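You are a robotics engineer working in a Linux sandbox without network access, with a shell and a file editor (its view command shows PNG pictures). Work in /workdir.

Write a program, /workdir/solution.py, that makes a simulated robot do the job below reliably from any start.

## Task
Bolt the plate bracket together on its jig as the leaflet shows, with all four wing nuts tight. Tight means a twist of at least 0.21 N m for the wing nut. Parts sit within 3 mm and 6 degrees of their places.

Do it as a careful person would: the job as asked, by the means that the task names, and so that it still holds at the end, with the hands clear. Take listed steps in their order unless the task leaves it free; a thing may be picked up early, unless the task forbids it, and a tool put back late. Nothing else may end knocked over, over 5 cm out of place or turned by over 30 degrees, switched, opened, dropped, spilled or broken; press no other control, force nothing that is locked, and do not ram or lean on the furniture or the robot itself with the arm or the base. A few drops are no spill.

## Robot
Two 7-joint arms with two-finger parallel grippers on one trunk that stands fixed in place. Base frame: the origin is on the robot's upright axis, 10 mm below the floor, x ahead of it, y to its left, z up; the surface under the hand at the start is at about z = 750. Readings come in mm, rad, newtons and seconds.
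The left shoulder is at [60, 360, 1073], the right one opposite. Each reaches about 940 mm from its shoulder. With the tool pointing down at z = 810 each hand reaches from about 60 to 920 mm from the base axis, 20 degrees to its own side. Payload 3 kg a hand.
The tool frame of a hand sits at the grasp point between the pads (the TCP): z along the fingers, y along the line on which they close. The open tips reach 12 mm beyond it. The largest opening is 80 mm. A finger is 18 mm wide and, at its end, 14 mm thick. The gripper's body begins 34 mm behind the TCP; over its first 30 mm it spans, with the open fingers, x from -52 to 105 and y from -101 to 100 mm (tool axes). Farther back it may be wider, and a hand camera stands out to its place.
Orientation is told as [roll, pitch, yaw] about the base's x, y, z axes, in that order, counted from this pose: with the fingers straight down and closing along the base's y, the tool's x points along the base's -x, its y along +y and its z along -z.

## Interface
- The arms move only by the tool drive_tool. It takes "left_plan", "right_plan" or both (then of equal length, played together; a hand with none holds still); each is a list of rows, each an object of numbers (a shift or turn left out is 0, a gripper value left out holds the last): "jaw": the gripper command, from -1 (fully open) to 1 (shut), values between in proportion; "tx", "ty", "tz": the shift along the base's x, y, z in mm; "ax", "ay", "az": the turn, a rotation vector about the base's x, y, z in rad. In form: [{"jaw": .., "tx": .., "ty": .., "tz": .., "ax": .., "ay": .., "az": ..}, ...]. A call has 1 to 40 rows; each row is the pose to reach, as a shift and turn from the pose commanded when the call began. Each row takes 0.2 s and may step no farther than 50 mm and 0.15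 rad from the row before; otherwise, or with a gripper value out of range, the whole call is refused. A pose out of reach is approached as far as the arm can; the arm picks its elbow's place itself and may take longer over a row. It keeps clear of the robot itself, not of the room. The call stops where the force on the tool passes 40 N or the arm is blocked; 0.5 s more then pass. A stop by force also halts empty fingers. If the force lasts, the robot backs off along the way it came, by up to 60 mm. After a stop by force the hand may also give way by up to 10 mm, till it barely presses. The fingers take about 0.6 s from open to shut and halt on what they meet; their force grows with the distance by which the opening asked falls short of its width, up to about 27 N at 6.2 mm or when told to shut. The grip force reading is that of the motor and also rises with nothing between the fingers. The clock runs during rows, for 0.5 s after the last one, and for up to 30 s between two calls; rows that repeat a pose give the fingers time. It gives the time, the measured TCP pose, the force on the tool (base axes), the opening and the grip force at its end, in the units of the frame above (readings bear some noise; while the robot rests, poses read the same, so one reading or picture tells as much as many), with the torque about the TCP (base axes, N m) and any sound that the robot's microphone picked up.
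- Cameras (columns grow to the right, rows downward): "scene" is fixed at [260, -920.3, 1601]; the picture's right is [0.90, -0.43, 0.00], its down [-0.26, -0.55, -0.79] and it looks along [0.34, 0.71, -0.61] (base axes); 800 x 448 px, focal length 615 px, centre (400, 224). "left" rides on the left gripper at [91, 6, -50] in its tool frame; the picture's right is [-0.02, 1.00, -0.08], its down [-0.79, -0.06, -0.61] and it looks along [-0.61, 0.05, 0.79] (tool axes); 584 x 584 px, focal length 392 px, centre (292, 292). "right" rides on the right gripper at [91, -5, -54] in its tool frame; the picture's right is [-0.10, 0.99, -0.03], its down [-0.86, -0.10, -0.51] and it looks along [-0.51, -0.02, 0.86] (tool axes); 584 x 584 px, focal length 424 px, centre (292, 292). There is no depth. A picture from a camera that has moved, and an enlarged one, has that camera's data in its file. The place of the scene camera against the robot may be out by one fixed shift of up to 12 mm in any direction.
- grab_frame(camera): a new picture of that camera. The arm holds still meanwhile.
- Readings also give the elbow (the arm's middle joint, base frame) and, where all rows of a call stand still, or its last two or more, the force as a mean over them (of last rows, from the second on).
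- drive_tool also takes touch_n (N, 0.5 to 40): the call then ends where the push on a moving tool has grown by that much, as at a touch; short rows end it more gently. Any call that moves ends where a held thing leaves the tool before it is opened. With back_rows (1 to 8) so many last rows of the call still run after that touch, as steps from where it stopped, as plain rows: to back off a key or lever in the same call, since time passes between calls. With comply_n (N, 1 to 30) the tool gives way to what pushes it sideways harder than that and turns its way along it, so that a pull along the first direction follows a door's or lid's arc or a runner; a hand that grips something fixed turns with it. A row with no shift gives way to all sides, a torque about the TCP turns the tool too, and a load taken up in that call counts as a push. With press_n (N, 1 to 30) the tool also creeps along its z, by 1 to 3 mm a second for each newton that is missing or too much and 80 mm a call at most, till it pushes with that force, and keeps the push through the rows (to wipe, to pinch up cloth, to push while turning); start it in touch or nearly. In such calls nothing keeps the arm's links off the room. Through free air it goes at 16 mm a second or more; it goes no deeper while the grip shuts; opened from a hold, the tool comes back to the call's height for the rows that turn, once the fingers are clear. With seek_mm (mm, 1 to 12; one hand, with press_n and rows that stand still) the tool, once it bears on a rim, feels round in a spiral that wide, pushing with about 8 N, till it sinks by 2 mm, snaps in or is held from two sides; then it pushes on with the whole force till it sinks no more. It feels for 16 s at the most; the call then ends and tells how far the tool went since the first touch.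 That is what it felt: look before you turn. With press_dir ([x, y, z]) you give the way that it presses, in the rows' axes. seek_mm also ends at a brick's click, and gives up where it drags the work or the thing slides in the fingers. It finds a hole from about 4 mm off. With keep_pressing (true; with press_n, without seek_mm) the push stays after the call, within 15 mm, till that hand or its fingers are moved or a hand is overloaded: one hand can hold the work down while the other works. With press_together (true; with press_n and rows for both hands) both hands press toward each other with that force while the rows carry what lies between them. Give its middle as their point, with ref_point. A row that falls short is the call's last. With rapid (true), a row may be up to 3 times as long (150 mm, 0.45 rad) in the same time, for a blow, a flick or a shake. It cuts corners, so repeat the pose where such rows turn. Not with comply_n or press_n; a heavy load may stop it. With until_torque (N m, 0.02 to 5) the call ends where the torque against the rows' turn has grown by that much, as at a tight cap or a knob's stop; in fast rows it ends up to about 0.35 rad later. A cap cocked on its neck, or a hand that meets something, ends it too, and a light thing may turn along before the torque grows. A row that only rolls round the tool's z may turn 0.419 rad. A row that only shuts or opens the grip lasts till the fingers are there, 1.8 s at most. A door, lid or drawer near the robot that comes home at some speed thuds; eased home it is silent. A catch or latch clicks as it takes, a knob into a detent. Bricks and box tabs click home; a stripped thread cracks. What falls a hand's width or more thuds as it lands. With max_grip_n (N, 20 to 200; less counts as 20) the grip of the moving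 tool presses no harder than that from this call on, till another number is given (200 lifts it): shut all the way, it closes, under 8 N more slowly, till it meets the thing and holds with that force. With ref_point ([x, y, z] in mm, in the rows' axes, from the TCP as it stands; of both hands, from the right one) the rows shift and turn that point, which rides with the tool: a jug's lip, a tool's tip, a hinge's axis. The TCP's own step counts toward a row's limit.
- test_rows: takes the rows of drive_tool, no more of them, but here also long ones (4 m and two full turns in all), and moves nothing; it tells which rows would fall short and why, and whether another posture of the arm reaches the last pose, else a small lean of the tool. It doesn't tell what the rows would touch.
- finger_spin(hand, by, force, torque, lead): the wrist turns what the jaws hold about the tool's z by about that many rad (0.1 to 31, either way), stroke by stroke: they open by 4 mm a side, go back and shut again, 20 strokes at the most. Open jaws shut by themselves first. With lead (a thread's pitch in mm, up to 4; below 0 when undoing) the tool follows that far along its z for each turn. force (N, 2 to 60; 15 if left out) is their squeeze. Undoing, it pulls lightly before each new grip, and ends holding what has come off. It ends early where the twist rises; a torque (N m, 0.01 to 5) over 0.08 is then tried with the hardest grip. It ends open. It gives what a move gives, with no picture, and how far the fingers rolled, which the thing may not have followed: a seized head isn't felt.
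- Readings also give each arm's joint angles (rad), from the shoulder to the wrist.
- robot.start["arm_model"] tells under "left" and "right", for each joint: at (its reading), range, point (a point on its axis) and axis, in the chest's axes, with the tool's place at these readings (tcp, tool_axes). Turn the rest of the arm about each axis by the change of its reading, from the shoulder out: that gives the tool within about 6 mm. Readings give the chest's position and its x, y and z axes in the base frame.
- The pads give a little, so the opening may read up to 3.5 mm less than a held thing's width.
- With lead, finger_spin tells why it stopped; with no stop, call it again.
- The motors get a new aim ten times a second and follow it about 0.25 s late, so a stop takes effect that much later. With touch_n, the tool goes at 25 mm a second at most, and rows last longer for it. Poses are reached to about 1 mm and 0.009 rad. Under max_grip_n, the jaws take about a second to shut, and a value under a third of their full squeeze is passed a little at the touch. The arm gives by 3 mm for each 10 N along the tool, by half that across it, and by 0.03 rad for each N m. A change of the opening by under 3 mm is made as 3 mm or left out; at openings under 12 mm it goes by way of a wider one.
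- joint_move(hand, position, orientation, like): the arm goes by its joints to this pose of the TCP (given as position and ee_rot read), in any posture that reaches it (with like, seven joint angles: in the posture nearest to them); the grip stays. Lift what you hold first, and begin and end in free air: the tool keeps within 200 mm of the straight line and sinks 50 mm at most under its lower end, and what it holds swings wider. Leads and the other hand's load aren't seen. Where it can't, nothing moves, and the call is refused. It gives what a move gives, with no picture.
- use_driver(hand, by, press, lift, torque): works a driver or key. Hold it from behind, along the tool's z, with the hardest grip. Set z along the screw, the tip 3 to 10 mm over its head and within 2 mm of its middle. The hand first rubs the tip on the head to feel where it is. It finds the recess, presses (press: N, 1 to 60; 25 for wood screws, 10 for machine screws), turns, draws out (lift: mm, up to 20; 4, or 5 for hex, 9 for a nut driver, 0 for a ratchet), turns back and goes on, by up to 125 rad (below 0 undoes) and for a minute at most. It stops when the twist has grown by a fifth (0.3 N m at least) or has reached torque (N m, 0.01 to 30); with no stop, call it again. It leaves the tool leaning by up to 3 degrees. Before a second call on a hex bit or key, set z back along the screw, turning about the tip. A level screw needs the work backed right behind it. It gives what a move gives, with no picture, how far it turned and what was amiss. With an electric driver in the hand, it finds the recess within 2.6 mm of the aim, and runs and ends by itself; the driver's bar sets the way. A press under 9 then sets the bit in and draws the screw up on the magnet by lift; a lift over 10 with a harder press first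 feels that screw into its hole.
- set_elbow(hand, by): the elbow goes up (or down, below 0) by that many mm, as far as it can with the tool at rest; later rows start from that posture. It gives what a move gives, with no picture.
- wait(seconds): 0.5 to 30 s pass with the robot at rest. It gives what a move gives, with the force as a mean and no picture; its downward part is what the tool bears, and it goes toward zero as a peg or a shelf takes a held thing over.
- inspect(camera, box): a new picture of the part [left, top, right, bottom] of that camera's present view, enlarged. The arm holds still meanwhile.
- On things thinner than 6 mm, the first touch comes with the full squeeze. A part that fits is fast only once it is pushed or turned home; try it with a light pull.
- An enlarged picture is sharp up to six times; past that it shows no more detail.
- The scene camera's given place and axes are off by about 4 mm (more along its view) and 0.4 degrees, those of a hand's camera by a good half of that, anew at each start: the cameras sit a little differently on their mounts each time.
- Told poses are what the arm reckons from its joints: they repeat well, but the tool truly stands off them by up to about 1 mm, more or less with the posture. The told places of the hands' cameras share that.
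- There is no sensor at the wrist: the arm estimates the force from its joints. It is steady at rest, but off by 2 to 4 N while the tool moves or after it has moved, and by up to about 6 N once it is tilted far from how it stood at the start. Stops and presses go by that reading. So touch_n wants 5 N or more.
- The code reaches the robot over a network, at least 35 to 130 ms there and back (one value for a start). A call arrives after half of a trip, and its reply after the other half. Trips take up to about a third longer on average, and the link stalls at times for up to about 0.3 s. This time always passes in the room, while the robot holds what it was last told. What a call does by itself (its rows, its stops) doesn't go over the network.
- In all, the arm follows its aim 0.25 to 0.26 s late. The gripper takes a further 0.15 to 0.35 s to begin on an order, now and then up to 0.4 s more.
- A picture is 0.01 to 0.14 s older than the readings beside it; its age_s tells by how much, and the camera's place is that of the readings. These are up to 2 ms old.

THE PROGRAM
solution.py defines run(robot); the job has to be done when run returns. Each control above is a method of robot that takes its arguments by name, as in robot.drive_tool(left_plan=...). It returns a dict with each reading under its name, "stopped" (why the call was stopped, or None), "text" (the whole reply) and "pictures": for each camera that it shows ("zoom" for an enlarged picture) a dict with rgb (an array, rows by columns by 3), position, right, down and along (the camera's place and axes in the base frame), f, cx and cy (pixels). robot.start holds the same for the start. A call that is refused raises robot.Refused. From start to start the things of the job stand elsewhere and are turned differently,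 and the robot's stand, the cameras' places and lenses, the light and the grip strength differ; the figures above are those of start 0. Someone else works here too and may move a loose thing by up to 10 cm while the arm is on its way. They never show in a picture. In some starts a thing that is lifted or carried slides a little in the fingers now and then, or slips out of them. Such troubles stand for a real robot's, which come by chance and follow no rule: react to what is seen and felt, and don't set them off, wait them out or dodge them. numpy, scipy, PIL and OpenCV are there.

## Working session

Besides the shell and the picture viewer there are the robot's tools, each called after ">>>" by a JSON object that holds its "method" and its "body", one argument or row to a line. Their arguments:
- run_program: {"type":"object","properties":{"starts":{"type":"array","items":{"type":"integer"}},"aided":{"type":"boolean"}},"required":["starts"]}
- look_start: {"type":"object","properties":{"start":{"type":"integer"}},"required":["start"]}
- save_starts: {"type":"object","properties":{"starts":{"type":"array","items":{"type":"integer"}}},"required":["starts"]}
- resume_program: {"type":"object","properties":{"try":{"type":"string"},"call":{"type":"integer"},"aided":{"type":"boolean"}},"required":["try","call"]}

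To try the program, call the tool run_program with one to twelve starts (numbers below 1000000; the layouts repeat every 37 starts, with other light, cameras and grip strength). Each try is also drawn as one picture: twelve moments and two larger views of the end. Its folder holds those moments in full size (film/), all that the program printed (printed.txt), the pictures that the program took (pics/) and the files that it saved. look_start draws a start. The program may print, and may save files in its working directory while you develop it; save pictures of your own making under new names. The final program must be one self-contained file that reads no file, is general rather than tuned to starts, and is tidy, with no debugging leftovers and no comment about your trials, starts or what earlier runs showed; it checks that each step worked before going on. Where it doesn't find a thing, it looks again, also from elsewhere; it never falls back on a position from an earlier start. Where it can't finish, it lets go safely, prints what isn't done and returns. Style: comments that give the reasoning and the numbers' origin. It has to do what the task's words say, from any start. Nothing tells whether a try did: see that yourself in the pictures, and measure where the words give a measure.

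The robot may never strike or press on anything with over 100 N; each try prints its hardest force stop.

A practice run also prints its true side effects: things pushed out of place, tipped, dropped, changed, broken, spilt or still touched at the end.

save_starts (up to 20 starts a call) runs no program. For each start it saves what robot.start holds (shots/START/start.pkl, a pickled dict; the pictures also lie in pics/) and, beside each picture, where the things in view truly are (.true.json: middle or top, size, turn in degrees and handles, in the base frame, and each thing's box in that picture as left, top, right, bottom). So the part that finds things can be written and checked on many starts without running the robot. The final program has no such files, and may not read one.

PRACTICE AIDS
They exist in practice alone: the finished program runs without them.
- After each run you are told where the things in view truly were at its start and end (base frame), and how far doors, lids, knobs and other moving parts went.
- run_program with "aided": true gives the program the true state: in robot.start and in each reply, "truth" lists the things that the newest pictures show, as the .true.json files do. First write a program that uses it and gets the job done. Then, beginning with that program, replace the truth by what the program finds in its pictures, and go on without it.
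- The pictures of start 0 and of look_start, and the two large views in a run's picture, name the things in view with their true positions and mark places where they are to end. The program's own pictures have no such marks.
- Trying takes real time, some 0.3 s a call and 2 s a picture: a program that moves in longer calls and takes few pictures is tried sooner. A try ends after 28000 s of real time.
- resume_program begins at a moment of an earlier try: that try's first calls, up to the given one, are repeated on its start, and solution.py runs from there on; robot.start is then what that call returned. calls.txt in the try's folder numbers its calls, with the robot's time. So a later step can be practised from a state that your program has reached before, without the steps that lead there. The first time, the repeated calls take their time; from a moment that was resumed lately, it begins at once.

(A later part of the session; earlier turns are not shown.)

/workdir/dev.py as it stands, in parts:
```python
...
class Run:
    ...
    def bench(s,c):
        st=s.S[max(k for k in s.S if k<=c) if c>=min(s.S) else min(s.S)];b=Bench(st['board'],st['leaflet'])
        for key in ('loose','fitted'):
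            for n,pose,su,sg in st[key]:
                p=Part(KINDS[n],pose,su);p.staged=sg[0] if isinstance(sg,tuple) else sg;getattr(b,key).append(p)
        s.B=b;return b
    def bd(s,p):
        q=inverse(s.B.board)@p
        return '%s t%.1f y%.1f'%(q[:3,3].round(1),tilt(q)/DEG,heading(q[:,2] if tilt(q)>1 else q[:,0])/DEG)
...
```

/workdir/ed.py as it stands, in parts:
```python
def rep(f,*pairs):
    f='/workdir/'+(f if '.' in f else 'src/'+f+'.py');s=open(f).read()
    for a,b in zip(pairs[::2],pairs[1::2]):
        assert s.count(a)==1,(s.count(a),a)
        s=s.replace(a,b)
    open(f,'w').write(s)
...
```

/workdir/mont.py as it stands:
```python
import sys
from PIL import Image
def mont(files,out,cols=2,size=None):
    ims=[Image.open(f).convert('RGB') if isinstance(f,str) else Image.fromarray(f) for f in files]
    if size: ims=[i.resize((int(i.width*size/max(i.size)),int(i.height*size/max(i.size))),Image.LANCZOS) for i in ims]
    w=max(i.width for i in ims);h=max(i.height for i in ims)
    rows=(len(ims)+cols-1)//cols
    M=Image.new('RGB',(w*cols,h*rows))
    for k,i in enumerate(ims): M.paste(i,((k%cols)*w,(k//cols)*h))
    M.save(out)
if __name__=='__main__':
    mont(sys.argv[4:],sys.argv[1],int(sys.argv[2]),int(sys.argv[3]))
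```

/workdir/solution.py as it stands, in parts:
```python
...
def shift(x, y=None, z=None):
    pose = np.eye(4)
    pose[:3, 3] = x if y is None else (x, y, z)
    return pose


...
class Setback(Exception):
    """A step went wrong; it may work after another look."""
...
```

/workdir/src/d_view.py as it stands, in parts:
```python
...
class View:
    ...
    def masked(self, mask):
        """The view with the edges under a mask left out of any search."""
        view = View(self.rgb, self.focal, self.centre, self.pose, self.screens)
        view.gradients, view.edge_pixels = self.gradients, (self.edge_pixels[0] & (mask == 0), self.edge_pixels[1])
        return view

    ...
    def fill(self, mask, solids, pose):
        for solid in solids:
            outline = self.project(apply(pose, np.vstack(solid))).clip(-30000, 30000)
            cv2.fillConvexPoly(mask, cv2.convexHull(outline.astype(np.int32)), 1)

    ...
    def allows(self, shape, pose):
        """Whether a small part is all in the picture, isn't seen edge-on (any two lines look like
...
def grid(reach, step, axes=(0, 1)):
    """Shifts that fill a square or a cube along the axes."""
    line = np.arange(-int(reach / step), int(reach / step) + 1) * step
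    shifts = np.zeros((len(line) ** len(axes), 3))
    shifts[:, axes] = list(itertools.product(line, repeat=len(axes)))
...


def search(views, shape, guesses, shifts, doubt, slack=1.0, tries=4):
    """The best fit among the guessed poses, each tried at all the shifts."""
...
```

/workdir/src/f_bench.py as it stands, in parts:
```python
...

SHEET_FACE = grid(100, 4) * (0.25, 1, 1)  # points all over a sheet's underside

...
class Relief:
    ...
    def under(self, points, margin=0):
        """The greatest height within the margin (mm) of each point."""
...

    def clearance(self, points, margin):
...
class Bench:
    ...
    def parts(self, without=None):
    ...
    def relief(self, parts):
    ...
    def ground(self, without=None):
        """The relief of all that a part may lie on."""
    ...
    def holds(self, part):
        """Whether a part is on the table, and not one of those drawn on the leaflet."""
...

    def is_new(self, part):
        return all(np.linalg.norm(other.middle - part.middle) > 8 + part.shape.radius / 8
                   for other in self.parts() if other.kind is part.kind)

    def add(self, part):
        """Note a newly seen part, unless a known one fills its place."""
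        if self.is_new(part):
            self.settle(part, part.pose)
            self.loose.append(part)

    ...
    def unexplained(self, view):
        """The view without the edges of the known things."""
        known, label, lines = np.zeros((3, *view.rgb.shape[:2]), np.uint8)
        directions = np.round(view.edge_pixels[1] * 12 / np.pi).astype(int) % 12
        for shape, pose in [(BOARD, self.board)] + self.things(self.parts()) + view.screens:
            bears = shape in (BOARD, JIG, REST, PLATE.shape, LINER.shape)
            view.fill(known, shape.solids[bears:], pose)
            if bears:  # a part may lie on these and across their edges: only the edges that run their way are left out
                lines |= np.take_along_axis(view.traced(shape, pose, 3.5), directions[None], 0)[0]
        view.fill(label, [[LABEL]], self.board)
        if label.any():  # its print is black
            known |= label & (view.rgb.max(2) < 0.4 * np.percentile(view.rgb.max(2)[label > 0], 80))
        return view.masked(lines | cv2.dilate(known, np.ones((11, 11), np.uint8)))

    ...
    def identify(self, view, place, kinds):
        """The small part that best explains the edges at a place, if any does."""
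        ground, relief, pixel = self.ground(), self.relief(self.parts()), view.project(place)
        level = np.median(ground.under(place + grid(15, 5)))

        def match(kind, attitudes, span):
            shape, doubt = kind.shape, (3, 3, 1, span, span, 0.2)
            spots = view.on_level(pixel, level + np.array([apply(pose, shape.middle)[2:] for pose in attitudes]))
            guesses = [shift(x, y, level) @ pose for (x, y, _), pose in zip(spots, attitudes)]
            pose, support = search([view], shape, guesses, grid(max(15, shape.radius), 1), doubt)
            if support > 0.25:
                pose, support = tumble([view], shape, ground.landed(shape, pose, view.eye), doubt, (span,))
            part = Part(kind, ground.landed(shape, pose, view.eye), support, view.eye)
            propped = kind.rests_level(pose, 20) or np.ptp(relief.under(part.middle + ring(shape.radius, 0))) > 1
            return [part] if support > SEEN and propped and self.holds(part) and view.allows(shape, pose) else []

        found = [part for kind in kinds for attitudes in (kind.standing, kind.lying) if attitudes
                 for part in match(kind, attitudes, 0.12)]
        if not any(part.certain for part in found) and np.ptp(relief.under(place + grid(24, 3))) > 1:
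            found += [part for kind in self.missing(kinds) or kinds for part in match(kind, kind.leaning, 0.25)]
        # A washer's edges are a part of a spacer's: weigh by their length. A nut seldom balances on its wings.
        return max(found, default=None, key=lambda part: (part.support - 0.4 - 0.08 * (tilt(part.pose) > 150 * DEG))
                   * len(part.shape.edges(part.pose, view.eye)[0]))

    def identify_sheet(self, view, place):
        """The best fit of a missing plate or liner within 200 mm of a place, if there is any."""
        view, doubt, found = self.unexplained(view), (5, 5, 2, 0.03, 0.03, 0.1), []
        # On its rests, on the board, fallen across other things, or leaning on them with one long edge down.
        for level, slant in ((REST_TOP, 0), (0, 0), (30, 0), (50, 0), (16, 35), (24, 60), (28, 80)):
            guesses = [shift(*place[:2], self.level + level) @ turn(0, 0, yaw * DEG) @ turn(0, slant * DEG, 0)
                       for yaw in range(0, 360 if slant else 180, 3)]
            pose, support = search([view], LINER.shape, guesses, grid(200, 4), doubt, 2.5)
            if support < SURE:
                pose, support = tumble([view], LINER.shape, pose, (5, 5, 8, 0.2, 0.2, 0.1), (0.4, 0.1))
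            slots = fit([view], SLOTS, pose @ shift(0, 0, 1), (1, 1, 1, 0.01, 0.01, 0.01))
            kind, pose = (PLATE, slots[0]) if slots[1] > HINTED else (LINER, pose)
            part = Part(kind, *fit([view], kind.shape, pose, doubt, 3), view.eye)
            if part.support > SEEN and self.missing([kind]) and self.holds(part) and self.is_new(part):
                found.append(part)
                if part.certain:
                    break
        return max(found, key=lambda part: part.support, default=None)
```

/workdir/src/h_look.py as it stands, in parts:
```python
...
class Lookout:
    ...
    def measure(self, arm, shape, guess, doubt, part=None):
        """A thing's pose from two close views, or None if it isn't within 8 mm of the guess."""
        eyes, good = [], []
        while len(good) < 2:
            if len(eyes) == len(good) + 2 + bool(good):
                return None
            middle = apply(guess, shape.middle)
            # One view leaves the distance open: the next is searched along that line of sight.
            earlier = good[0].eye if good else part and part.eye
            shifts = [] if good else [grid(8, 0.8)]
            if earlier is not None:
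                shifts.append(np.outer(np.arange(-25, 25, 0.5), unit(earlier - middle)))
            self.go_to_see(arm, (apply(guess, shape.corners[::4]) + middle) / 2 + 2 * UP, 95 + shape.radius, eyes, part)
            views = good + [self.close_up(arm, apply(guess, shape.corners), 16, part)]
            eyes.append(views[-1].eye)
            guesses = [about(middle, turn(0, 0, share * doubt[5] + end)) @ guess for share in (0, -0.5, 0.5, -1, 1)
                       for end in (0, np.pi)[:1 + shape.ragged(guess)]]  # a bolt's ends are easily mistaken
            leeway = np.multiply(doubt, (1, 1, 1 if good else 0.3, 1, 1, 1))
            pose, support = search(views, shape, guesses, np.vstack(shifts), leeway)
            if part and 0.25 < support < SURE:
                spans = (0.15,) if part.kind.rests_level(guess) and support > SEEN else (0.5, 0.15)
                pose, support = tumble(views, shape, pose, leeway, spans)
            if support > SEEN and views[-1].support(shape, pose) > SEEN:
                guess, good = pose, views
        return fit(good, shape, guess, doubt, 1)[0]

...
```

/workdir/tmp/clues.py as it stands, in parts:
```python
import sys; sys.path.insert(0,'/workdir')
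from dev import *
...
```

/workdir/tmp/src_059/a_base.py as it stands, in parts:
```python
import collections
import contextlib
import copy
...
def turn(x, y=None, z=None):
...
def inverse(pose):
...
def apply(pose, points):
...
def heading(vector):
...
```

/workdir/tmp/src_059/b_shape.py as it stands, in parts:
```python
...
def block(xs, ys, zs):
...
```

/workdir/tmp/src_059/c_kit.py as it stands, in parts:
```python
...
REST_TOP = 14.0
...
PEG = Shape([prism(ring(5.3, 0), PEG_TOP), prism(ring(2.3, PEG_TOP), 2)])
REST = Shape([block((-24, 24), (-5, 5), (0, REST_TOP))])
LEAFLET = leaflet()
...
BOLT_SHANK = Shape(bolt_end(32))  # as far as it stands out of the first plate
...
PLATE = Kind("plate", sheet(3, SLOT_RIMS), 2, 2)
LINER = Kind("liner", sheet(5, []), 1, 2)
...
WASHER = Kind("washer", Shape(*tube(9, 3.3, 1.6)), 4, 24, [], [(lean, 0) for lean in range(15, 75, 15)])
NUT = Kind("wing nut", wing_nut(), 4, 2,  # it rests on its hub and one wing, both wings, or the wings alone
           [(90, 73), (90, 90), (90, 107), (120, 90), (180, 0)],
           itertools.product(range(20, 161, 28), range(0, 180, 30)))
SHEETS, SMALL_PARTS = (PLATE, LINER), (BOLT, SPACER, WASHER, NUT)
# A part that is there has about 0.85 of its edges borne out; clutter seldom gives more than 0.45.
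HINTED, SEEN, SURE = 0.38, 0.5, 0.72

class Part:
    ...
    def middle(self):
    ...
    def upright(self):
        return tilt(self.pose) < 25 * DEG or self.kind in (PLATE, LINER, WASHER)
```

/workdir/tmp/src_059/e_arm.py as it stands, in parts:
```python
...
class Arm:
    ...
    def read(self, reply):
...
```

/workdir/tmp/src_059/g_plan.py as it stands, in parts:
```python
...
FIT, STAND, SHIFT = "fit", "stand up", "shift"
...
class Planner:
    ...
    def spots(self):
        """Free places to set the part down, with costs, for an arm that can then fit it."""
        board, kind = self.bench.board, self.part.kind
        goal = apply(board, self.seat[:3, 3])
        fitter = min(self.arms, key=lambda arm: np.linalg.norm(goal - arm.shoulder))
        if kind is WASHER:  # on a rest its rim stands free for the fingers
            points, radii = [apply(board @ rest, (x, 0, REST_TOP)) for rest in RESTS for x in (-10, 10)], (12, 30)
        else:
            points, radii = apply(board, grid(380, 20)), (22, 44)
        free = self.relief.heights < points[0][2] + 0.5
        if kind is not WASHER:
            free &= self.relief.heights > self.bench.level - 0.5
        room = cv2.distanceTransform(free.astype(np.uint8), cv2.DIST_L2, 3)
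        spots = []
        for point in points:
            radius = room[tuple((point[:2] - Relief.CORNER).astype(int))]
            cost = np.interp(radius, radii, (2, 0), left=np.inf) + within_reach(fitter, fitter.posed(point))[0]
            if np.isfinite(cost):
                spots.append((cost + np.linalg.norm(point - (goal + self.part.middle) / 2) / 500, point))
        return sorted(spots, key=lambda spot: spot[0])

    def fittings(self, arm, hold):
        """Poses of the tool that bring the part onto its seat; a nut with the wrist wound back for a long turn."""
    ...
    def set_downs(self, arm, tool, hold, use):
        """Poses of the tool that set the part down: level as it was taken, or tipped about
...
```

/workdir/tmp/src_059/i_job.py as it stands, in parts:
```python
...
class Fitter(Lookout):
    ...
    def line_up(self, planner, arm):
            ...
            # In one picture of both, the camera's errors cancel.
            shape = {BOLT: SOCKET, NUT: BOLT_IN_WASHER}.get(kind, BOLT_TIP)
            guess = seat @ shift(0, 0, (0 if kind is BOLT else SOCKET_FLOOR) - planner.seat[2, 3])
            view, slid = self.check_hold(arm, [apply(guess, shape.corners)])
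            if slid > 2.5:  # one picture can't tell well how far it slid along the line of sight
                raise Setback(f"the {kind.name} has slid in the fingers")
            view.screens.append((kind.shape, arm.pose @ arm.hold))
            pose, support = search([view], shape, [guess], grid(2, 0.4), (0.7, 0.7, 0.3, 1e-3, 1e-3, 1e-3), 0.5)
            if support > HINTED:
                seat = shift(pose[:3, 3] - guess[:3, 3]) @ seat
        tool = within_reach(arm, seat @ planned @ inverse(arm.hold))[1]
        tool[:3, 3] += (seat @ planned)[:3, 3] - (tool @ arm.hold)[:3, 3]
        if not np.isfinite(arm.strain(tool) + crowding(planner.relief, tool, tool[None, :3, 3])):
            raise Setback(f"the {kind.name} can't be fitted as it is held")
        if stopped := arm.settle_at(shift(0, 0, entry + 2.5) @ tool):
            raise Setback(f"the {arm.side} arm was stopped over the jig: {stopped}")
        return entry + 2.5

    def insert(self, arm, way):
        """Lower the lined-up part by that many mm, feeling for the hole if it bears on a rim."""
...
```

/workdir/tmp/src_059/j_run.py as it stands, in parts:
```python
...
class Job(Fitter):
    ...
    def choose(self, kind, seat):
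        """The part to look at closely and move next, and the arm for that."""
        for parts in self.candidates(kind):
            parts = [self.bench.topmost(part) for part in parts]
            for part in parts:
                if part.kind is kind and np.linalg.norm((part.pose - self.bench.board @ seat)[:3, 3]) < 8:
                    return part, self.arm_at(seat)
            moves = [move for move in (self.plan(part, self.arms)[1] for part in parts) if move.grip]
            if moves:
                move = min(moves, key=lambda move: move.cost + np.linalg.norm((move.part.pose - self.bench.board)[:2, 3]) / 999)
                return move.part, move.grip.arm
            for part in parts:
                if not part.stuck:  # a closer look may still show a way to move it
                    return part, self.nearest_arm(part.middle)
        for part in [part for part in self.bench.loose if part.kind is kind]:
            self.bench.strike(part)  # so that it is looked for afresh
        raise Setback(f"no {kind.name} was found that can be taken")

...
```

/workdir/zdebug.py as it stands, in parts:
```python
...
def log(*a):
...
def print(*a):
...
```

```bash
cd /workdir && cat > tmp/e.py <<'E'
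import sys; sys.path.insert(0,'/workdir')
from ed import *
rep('src/c_kit.py',"block((-24, 24), (-5, 5), (0, REST_TOP))","block((-18, 18), (-4.2, 4.2), (0, REST_TOP))")
rep('src/g_plan.py',"for x in (-10, 10)]","for x in (-7, 7)]")
rep('src/f_bench.py',"""    def is_new(self, part):
        return all(np.linalg.norm(other.middle - part.middle) > 8 + part.shape.radius / 8
                   for other in self.parts() if other.kind is part.kind)

""","","if self.is_new(part):","if not part.among(self.parts()):","and self.is_new(part):","and not part.among(self.parts()):",
"""            return [part] if support > SEEN and propped and self.holds(part) and view.allows(shape, pose) else []
""","""            possible = propped and self.holds(part) and not part.among(self.fitted)
            return [part] if support > SEEN and possible and view.allows(shape, pose) else []
""","""        level = np.median(ground.under(place + grid(15, 5)))
""","""        level, screened = np.median(ground.under(place + grid(15, 5))), np.zeros(view.rgb.shape[:2], np.uint8)
        for screen, screen_pose in view.screens:
            view.fill(screened, screen.solids, screen_pose)
        view = view.masked(cv2.dilate(screened, FRINGE))
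""","cv2.dilate(known, np.ones((11, 11), np.uint8))","cv2.dilate(known, FRINGE)",
"SHEET_FACE = grid","FRINGE = np.ones((11, 11), np.uint8)  # a known thing's edges may lie 5 px outside its outline\nSHEET_FACE = grid")
rep('src/c_kit.py',"""or self.kind in (PLATE, LINER, WASHER)
""","""or self.kind in (PLATE, LINER, WASHER)

    def among(self, parts):
        \"\"\"Whether one of the parts is of this one's kind and fills its place.\"\"\"
        return any(np.linalg.norm(other.middle - self.middle) < 8 + self.shape.radius / 8
                   for other in parts if other.kind is self.kind)
""")
E
python3 tmp/e.py; (python3 tmp/clues.py > tmp/new.txt 2>&1 &) ; cat > tmp/t.py <<'E'
import sys; sys.path.insert(0,'/workdir')
from dev import *
R=Run('059_start306');b=R.bench(434)
for c,p in ((363,(20,29.6,18.4)),(376,(29.4,37.2,18)),(452,(17.5,30.5,18)),(453,(29,36.4,18)),(545,(17.8,31.8,18)),(659,(19.2,34.8,18))):
    v=R.view(c);v.screens+=[(o.shape,o.pose) for o in b.fitted];t=time.time()
    r=b.identify(v,apply(b.board,p),SMALL_PARTS);print(c,r and (r.kind.name,R.bd(r.pose),round(r.support,2)),round(time.time()-t))
E
python3 tmp/t.py; sleep 5; cut -c1-200 tmp/new.txt
```

```text
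363 None 6
376 ('bolt', '[14.7 28.8 12.2] t20.9 y103.9', np.float64(0.65)) 7
452 ('bolt', '[ 5.4 27.5 27.6] t105.2 y18.2', np.float64(0.53)) 6
453 ('bolt', '[ 6.2 28.1 27.7] t107.6 y17.2', np.float64(0.54)) 6
545 ('bolt', '[ 4.9 27.9 27.8] t104.8 y17.9', np.float64(0.54)) 6
659 None 6
059_start296 760 [[17, 64, 38]]
059_start296 836 [[13, 64, 38]]
059_start296 912 [[15, 64, 38]]
059_start296 981 [[16, 65, 38]]
059_start296 1104 [[-131, -59, 22]]
059_start296 1171 [[-132, -62, 22], [-154, 58, 16]]
059_start296 1242 [[-132, -62, 22], [-154, 59, 16]]
059_start296 1319 [[-131, -62, 22]]
059_start306 265 [[21, 38, 18]]
059_start306 267 []
059_start306 269 [[17, 33, 18], [-46, -78, 17]]
059_start306 271 []
059_start296 24 [[-46, -118, 8], [-149, 309, 8], [269, -244, 33], [-109, 221, 8]]
059_start296 20 [[-45, 41, 12], [158, 183, -1], [143, -234, -1]]
059_start303 2 []
059_start299 22 [[101, -384, 8], [61, -335, 13], [112, -60, -1], [45, -117, 18], [107, -54, -1], [135, 212, 2], [137, 210, 4]]
059_start298 9 [[35, -121, 16], [-160, -73, 26], [-180, -40, 8]]
059_start304 5 []
059_start309 5 [[147, -307, -1]]
056_start260 9 [[148, -238, 1], [101, -389, 8], [144, -107, -1], [-154, -68, 26], [-44, 121, 8]]
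056_start265 7 []
056_start277 15 [[-98, 297, 26], [39, 122, 8], [-139, -91, 25], [158, 121, 0], [-106, 87, 8], [153, 117, -1], [-44, -67, 18]]
30 118 19.82582664489746
```

```bash
cd /workdir; W=150 ./lg 059 298 266 277; echo; W=150 ./lg 059 298 580 610 | grep -v identify; echo;  W=150 ./lg 059 304 272 287; echo; W=150 ./lg 059 309 250 259
```

```text
266 lower -> 0.4 L [-167.9 -387.5 16.01] lean6 roll-3
269 pick -> w 16.6 hold [1.2 -0.0 16.27]
271 check_hold -> [0.2 -0.1 -0.84] [-0.0 0.0 -0.55] [0.96]
273 line_up -> part at [2.2 -31.0 59.25] t0.5 y15.0 [0.96, 0.58]
274 . {'touch_n': 8.0} F [0.6, 0.9, 1.9] T [-0.3, 0.25, 0.22] w 16.6 at [2.7 -31.3 73.35] ['stopped in row 4 (left hand): the force on the tool change
275 . {'touch_n': 8.0} F [0.2, 1.1, 2.0] T [-0.27, 0.37, -0.05] w 16.6 at [2.5 -31.6 73.35] ['stopped in row 3 (left hand): the force on the tool chan
275 lower -> 28.2 L [1.3 -31.2 45.09] lean6 roll-8
276 . {'press_n': 6, 'seek_mm': 2.5} F [0.8, -0.1, 6.9] T [-0.06, 0.32, -0.06] w 16.6 at [1.3 -31.5 73.05] ['the left tool went since the first touch:
276 !! Trying again: the spacer didn't go down onto its seat.

583 measure -> left [-83.3 -344.7 10.03] t2.0 y14.1 [0.9]
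583 move -> fit washer at [-83.3 -344.7 10.03] t2.0 y14.1 cost 2.8 grip 1.5 L [-85.2 -343.9 19.6 ] lean13 roll20
587 lower -> 0.0 L [-85.2 -343.9 19.6 ] lean13 roll20
590 pick -> w 16.6 hold [0.1 -0.0 9.89]
592 check_hold -> [-0.0 -0.3 -0.23] [-0.3 0.8 1.28] [0.94]
594 line_up -> part at [0.4 29.7 59.29] t0.5 y44.5 [0.94, 0.13]
595 . {'touch_n': 8.0} F [0.2, 1.4, 2.0] T [-0.32, 0.2, -0.09] w 15.8 at [-0.8 29.9 68.14] ['stopped in row 3 (left hand): the force on the tool chang
595 lower -> 10.7 L [-2.9 30.8 57.41] lean12 roll24
596 . {'press_n': 6, 'seek_mm': 2.5} F [-1.2, -2.0, 5.9] T [-0.28, 0.14, -0.05] w 15.5 at [-0.3 32.8 67.95] ['the left tool went since the first touch
596 !! Trying again: the washer didn't go down onto its seat.
599 check_hold -> [-0.8 0.0 -6.26] [-0.4 15.0 2.18] [0.77]
601 . {} F [-1.0, 1.3, 0.4] T [-0.7, -0.13, -0.06] w 15.5 at [-127.7 -59.4 33.77] ['stops so far: 1, the hardest at 40 N', 'stopped in row 2 (left han
601 !! Trying again: the left arm was stopped on its way down: stopped in row 2 (left hand): the force on the tool passed its limit at 40 N (the readi
604 check_hold -> [0.1 0.0 0.36] [0.1 2.4 -1.4 ] [0.7]
606 . {'touch_n': 8.0} F [-0.1, 0.9, -0.5] T [-0.25, 0.1, -0.19] w 15.5 at [-128.5 -60.0 32.87] ['stops so far: 1, the hardest at 40 N', 'stopped in r
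606 lower -> 15.3 L [-128.1 -60.0 17.52] lean30 roll33
609 !! Trying again: the washer isn't where it was let go.

275 lower -> -0.1 R [-68.4 -400.1 27.99] lean0 roll87
278 pick -> w 4.7 hold [0.0 0.0 36.77]
281 check_hold -> [-0.1 -0.4 -0.43] [0.3 -0.5 -1.3 ] [0.66]
283 line_up -> part at [3.1 27.6 27.76] t0.9 y-0.1 [0.66, 0.54]
284 . {'touch_n': 8.0} F [-0.6, -1.5, 1.9] T [0.19, -0.12, 0.07] w 4.7 at [-1.8 29.2 56.19] ['stopped in row 3 (right hand): the force on the tool cha
285 . {'touch_n': 8.0} F [-0.4, 0.0, 0.4] T [-0.01, -0.17, 0.01] w 4.7 at [-2.0 28.4 55.49] ['stopped in row 3 (right hand): the force on the tool cha
285 lower -> 7.5 R [-2.1 28.8 47.98] lean1 roll12
286 . {'press_n': 6, 'seek_mm': 2.5} F [-1.8, -1.4, 7.6] T [-0.04, -0.01, 0.07] w 4.7 at [-2.2 31.8 55.09] ['the right tool went since the first touch
286 !! Trying again: the bolt didn't go down onto its seat.

251 lower -> 0.7 R [6.2 -162.4 13.84] lean24 roll56
254 pick -> w 3.8 hold [-19.7 -0. 19.28]
256 check_hold -> [-8.8 0.0 -0.61] [-0.0 -14.7 -0.65] [0.66]
258 . {} F [-6.0, 1.4, -0.9] T [-0.31, -0.84, -0.35] w 0.0 at [-12.6 -186.1 65.74] ['stopped in row 1 (right hand): the held thing left the tool
258 !! Trying again: the right arm was stopped on its way down: stopped in row 1 (right hand): the held thing left the tool
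```

```bash
cd /workdir && R=runs/059_start298; python3 mont.py tmp/m.jpg 4 360 $R/d0271.jpg $R/d0592.jpg $R/d0599.jpg $R/d0604.jpg $R/d0609.jpg $R/d0612.jpg runs/059_start304/d0281.jpg runs/059_start309/d0256.jpg; ./tr 059 298 597 608 | cut -c1-170; W=150 ./lg 059 298 498 580 | grep -v "identify\|survey\|measure" | head -20
```

```text
597 1184.7 l at [-0.4 34.5 90.2] r23 err [0. -4.5 2.5] [-0.2 0.1 0.4] F [1.6 1.8 -0.2] -0.05 w 15.5 
598 1187.3 l at [-127.9 -60.1 38.9] r33 err [-0.1 0.2 0.3] [0.2 -0.3 0.1] F [0. 1.6 0.9] -0.04 w 15.5 
600 1189.5 l at [-128.1 -59.7 40.5] r33 err [0.1 -0.3 0.2] [0.2 -0.4 0. ] F [1.5 1.1 -1.3] -0.01 w 15.5 
601 1190.5 l at [-127.7 -59.4 33.8] r33 err [-0.2 -0.6 -2.5] [0.2 -0.4 0. ] F [-1. 1.3 0.4] -0.06 w 15.5 STOP
602 1191.7 l at [-128. -59.6 40.7] r33 err [0.3 0.2 -0.1] [0. 0. 0.] F [0.4 0.8 -1.3] -0.21 w 15.5 
603 1193.2 l at [-128. -59.6 40.6] r33 err [0.1 -0.4 0. ] [-0.1 0.2 0.1] F [0.4 1.1 -0.4] -0.09 w 15.5 
605 1194.4 l at [-128.8 -60.1 33.3] r33 err [0.6 0.2 -1.7] [0.1 -0.1 0.2] F [-2. 2.7 5.4] -0.21 w 15.5 
606 1195.6 l at [-128.6 -60.1 32.9] r33 err [0.4 0.1 -15.3] [0. -0.3 0.2] F [-0.1 0.9 -0.5] -0.19 w 15.5 STOP
607 1197.3 l at [-128.6 -60.2 33. ] r33 err [0. 0.1 -0.1] [0.1 0. 0.1] F [-0.1 0.9 -0.4] -0.22 w 26.3 
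608 1199.1 l at [-128.8 -59.6 93.7] r33 err [0.2 -0.4 0.2] [0.1 0. 0.1] F [0.9 1.5 -0.5] 0.1 w 26.3 
498 . {} F [0.0, 1.6, 1.8] T [-0.25, -0.09, -0.06] w 0.0 at [0.2 29.3 90.85] 
498 !! Trying again: the left arm was stopped on its way: INJECTED.
501 see_jig -> left [1.6 0.3 0. ] t0.0 y0.0 [0.98]
501 check_stack 
501 choose washer [30. 48.6]
505 move -> shift washer at [-0.4 27.1 54.93] t45.0 y-18.9 cost 4.6 grip 0.4 L [-0.6 26.6 64.5 ] lean0 roll-83
509 lower -> 0.0 L [-0.6 26.6 64.5 ] lean0 roll-83
511 !! Trying again: the fingers didn't take the washer as planned.
514 see_jig -> left [1.6 0.3 0. ] t0.0 y0.0 [0.98]
514 check_stack 
579 choose washer [30. 48.6]
579 move -> fit washer at [-81.3 -344.4 9.71] t0.0 y-0.0 cost 2.9 grip 1.6 L [-83.3 -344.2 19.28] lean13 roll35
```

View /workdir/tmp/m.jpg

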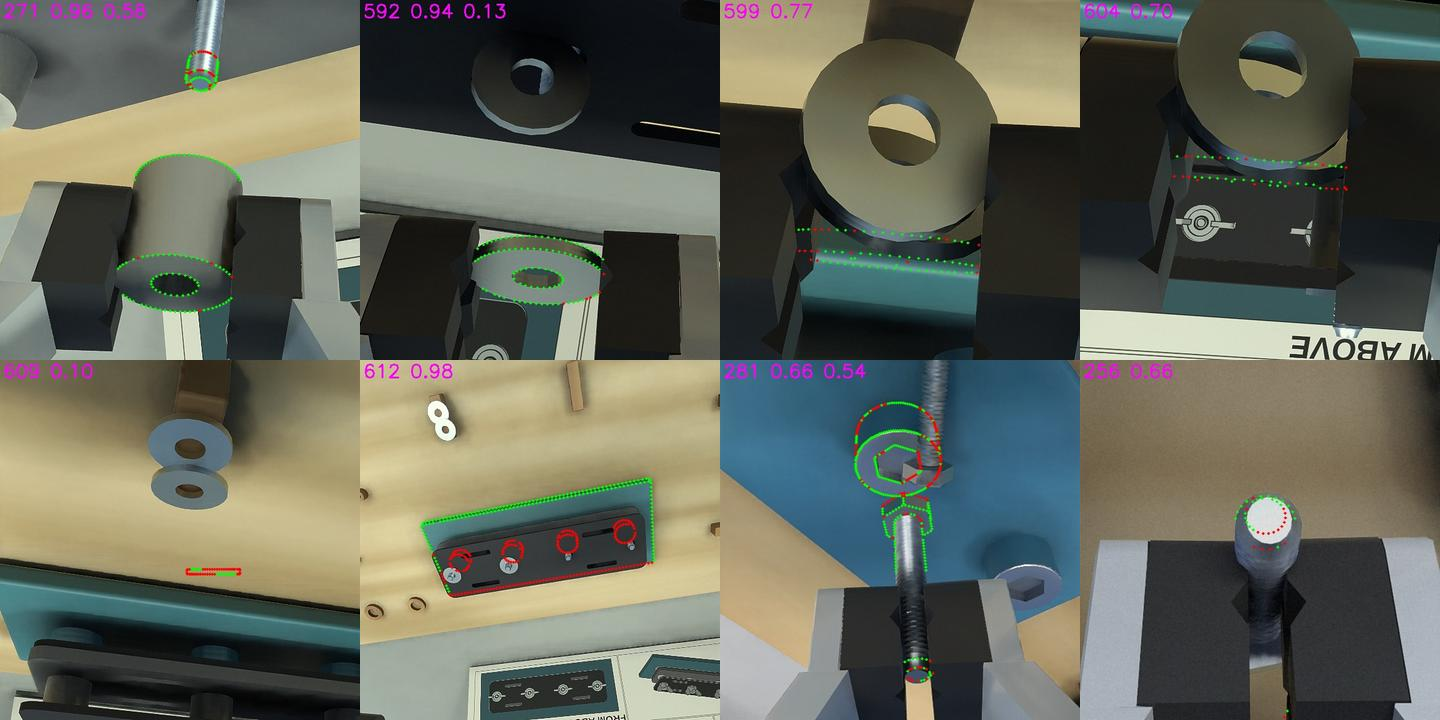

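```bash
cd /workdir && cat > tmp/t.py <<'E'
import re,glob,collections,numpy as np
S=collections.defaultdict(list)
for f in sorted(glob.glob('/workdir/runs/0[4-5]*/log.txt')):
    kind=None
    L=open(f).read().split('\n')
    for i,l in enumerate(L):
        if m:=re.search(r'move -> fit ([a-z ]+) at',l): kind=m[1]
        if m:=re.search(r'line_up -> .*\[([\d.]+), ([\d.]+)\]',l):
            S[kind].append(float(m[2]))
            if float(m[2])<.4:
                nxt=[n for n in L[i:i+14] if '!!' in n or 'note_fitted' in n]
                print(f.split('/')[3],l.split()[0],kind,m[2],nxt and re.sub(' +',' ',nxt[0])[12:70])
for k,v in S.items(): print(k,len(v),np.percentile(v,[0,1,5,50]).round(2))
E
python3 tmp/t.py; W=150 ./lg 059 298 501 530 | head -14
```

```text
052_start236 810 washer 0.39 note_fitted -> washer 12 real 3477 (0.0s)
059_start298 594 washer 0.13 !! Trying again: the washer didn't go down onto its seat.
059_start307 800 wing nut 0.02 !! Trying again: no wing nut is where one was seen.
059_start307 958 wing nut 0.09 !! Trying again: no wing nut is where one was seen.
059_start307 1464 wing nut 0.1 !! Trying again: no wing nut is where one was seen.
bolt 186 [0.42 0.47 0.56 0.69]
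spacer 161 [0.48 0.49 0.53 0.64]
washer 155 [0.13 0.47 0.58 0.71]
wing nut 144 [0.02 0.09 0.62 0.73]
501 see_jig -> left [1.6 0.3 0. ] t0.0 y0.0 [0.98]
501 check_stack 
501 choose washer [30. 48.6]
505 measure -> left [-0.4 27.1 54.8 ] t45.0 y-18.9 [0.77]
505 move -> shift washer at [-0.4 27.1 54.93] t45.0 y-18.9 cost 4.6 grip 0.4 L [-0.6 26.6 64.5 ] lean0 roll-83
509 lower -> 0.0 L [-0.6 26.6 64.5 ] lean0 roll-83
511 !! Trying again: the fingers didn't take the washer as planned.
514 see_jig -> left [1.6 0.3 0. ] t0.0 y0.0 [0.98]
514 check_stack 
518 measure -> left None [0.17]
518 survey 
518 survey -> ['washer']
518 survey 
```

```bash
cd /workdir && cat > tmp/e.py <<'E'
import sys; sys.path.insert(0,'/workdir')
from ed import *
rep('src/i_job.py',"""            if support > HINTED:
                seat = shift(pose[:3, 3] - guess[:3, 3]) @ seat
""","""            if support < FAINT:
                self.bench.last_loss, self.bench.searched = guess[:3, 3], False
                raise Setback(f"something covers the {kind.name}'s seat")
            seat = shift(pose[:3, 3] - guess[:3, 3]) @ seat
""")
rep('src/c_kit.py',"HINTED, SEEN, SURE = 0.38, 0.5, 0.72","FAINT, HINTED, SEEN, SURE = 0.25, 0.38, 0.5, 0.72")
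rep('src/f_bench.py',"if support > 0.25:","if support > FAINT:")
rep('src/h_look.py',"0.25 < support < SURE","FAINT < support < SURE")
E
python3 tmp/e.py; ./build.sh final; python3 -m pyflakes solution.py; awk 'length>120{print FILENAME":"FNR": "$0}' src/[a-y]_*.py | sed 's/src\///; s/: */: /2'; python3 - <<'E'
import re,ast,collections
s=open('/workdir/solution.py').read();t=ast.parse(s)
names=set()
for n in ast.walk(t):
    if isinstance(n,(ast.FunctionDef,ast.ClassDef)): names.add(n.name)
    if isinstance(n,ast.Name) and isinstance(n.ctx,ast.Store): names.add(n.id)
    if isinstance(n,ast.Attribute) and isinstance(n.ctx,ast.Store): names.add(n.attr)
    if isinstance(n,ast.arg): names.add(n.arg)
used={n.id for n in ast.walk(t) if isinstance(n,ast.Name) and isinstance(n.ctx,ast.Load)}|{n.attr for n in ast.walk(t) if isinstance(n,ast.Attribute) and isinstance(n.ctx,ast.Load)}
print(names-used)
E
```

```text
2208 solution.py
c_kit.py:95: BOLT_IN_WASHER = Shape(bolt_end(6.4) + [prism(ring(9, BOLT_LENGTH - 8), 1.6)], [(ring(3.3, BOLT_LENGTH - 6.4), UP)], 0.5)
g_plan.py:11: list(itertools.product((-7, -4, 4, 7), (0,), (0, 18))), list(itertools.product((-3, 0, 3), (-14, 14), (0, 18))))
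g_plan.py:98: square = shift(pinch.ends.mean(0) + pinch.pads) @ turn(0, 0, heading(line) + skew - np.pi / 2) @ turn(cant, 0, 0)
g_plan.py:115: cost = (pinch.risk + strain + crowding(relief, tool, apply(tool, sweep)) + np.interp(bite, (0.7, 3), (1.5, 0))
g_plan.py:171: return [(2 * share, shift(0, 0, 0.5 + 24 * share * np.linalg.norm(slant)) @ pose @ turn(share * slant) @ inverse(hold))
g_plan.py:172: for share in (0, 0.3, 0.6) for pose in poses if self.relief.clearance(apply(pose, SHEET_FACE), 6) > -1]
g_plan.py:205: for cost, tool in self.fittings(grip.arm, hold) if use == FIT else self.set_downs(grip.arm, grip.tool, hold, use):
g_plan.py:242: """Free paths on which the part can slide: first the shortest ones to where it can be taken, then the longest."""
g_plan.py:256: paths.append((min(costs) + length / 30 if costs and length >= least else 30 - (length + from_jig) / 60, path))
h_look.py:46: if not all(np.isfinite(arm.strain(pose)) for pose in path[1:-1]):  # it may be easier to stand the hand up midway
h_look.py:252: middles.sort(key=lambda middle: np.linalg.norm(apply(bench.board, middle) - near) + 500 * (abs(middle[1]) > 400))
h_look.py:283: part = Part(WASHER, *search([view], WASHER.shape, [guess], grid(4, 1), (3, 3, 0.5, 0.01, 0.01, 0.01)), view.eye)
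i_job.py:52: if support < HINTED or np.linalg.norm(apply(pose, part.shape.middle) - part.middle) > 2 + part.shape.radius / 60:
j_run.py:62: move = min(moves, key=lambda move: move.cost + np.linalg.norm((move.part.pose - self.bench.board)[:2, 3]) / 999)
j_run.py:132: if part.kind is NUT and over_seat and above < 12:  # once it has caught the thread, it would lift the bracket
j_run.py:181: shape, yaw = (NUT.shape, 1.2) if part.kind is NUT else (BOLT_SHANK, 0.01)  # a fallen plate may hide the heads
{'run', '_'}
python3.13: No module named pyflakes
```

```bash
cd /workdir && cat > tmp/e.py <<'E'
import sys; sys.path.insert(0,'/workdir')
from ed import *
rep('src/a_base.py',"import collections\n",'''"""Bolts the plate bracket together on its jig.

The leaflet's order: four bolts head down into the jig's sockets, a plate, the felt liner,
four spacers, the second plate, four washers, and four wing nuts, which are then tightened.

The hand cameras find things by fitting models of them to the edges in their pictures. A list
of what lies where is kept, and each move is planned from it: measure a part, take it, and fit
it, or first set it down upright or at a better place. A step that doesn't work out raises a
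Setback; the hand is then emptied, the bench is looked at again, and the next move is planned.
"""

import collections
''')
rep('src/c_kit.py',"BOLT_LENGTH - 8), 1.6)], [(ring","BOLT_LENGTH - 8), 1.6)],\n                       [(ring")
rep('src/g_plan.py',"(0, 18))), list(itertools","(0, 18))),\n          list(itertools",
"""        square = shift(pinch.ends.mean(0) + pinch.pads) @ turn(0, 0, heading(line) + skew - np.pi / 2) @ turn(cant, 0, 0)
""","""        square = (shift(pinch.ends.mean(0) + pinch.pads)
                  @ turn(0, 0, heading(line) + skew - np.pi / 2) @ turn(cant, 0, 0))
""","apply(tool, sweep)) + np.interp(bite, (0.7, 3), (1.5, 0))\n                    + np.interp(abs(slope","apply(tool, sweep))\n                    + np.interp(bite, (0.7, 3), (1.5, 0)) + np.interp(abs(slope",
"""            return [(2 * share, shift(0, 0, 0.5 + 24 * share * np.linalg.norm(slant)) @ pose @ turn(share * slant) @ inverse(hold))
                    for share in (0, 0.3, 0.6) for pose in poses if self.relief.clearance(apply(pose, SHEET_FACE), 6) > -1]
""","""            free = [pose for pose in poses if self.relief.clearance(apply(pose, SHEET_FACE), 6) > -1]
            lift = 24 * np.linalg.norm(slant)  # which keeps the low side over the rests' ends
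            return [(2 * share, shift(0, 0, 0.5 + share * lift) @ pose @ turn(share * slant) @ inverse(hold))
                    for share in (0, 0.3, 0.6) for pose in free]
""","""        for cost, tool in self.fittings(grip.arm, hold) if use == FIT else self.set_downs(grip.arm, grip.tool, hold, use):
""","""        options = self.fittings(grip.arm, hold) if use == FIT else self.set_downs(grip.arm, grip.tool, hold, use)
        for cost, tool in options:
""","Free paths on which the part can slide: first the shortest ones to where it can be taken, then the longest.","Free paths for the part to slide on: first the shortest to where it can be taken, then the longest.",
"""                paths.append((min(costs) + length / 30 if costs and length >= least else 30 - (length + from_jig) / 60, path))
""","""                rank = min(costs) + length / 30 if costs and length >= least else 30 - (length + from_jig) / 60
                paths.append((rank, path))
""")
rep('src/h_look.py',"# it may be easier to stand the hand up midway","# try standing the hand up midway",
"""        middles.sort(key=lambda middle: np.linalg.norm(apply(bench.board, middle) - near) + 500 * (abs(middle[1]) > 400))
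""","""        middles.sort(key=lambda middle: np.linalg.norm(apply(bench.board, middle) - near)
                     + 500 * (abs(middle[1]) > 400))  # those past the board's ends come last
""","""                part = Part(WASHER, *search([view], WASHER.shape, [guess], grid(4, 1), (3, 3, 0.5, 0.01, 0.01, 0.01)), view.eye)
                if part.support > SEEN:
                    bench.add(part)
""","""                pose, support = search([view], WASHER.shape, [guess], grid(4, 1), (3, 3, 0.5, 0.01, 0.01, 0.01))
                if support > SEEN:
                    bench.add(Part(WASHER, pose, support, view.eye))
""")
rep('src/i_job.py',"""        if support < HINTED or np.linalg.norm(apply(pose, part.shape.middle) - part.middle) > 2 + part.shape.radius / 60:
""","""        moved = np.linalg.norm(apply(pose, part.shape.middle) - part.middle)
        if support < HINTED or moved > 2 + part.shape.radius / 60:
""")
rep('src/j_run.py',"""            if moves:
                move = min(moves, key=lambda move: move.cost + np.linalg.norm((move.part.pose - self.bench.board)[:2, 3]) / 999)
""","""            if moves:  # of equally easy ones, that nearest to the jig
                jig = self.bench.board[:2, 3]
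                move = min(moves, key=lambda move: move.cost + np.linalg.norm(move.part.middle[:2] - jig) / 1000)
""","# once it has caught the thread, it would lift the bracket","# caught in the thread, it would lift the bracket",
"""            shape, yaw = (NUT.shape, 1.2) if part.kind is NUT else (BOLT_SHANK, 0.01)  # a fallen plate may hide the heads
""","""            # A plate that has fallen into place hides the bolts' heads.
            shape, yaw = (NUT.shape, 1.2) if part.kind is NUT else (BOLT_SHANK, 0.01)
""")
E
python3 tmp/e.py; cp tmp/extra_full.py extra.py; ./build.sh; awk 'length>120{print FILENAME":"FNR": "$0}' src/[a-y]_*.py; rm -rf tmp/src_060; cp -r src tmp/src_060
```

```text
2366 solution.py
```

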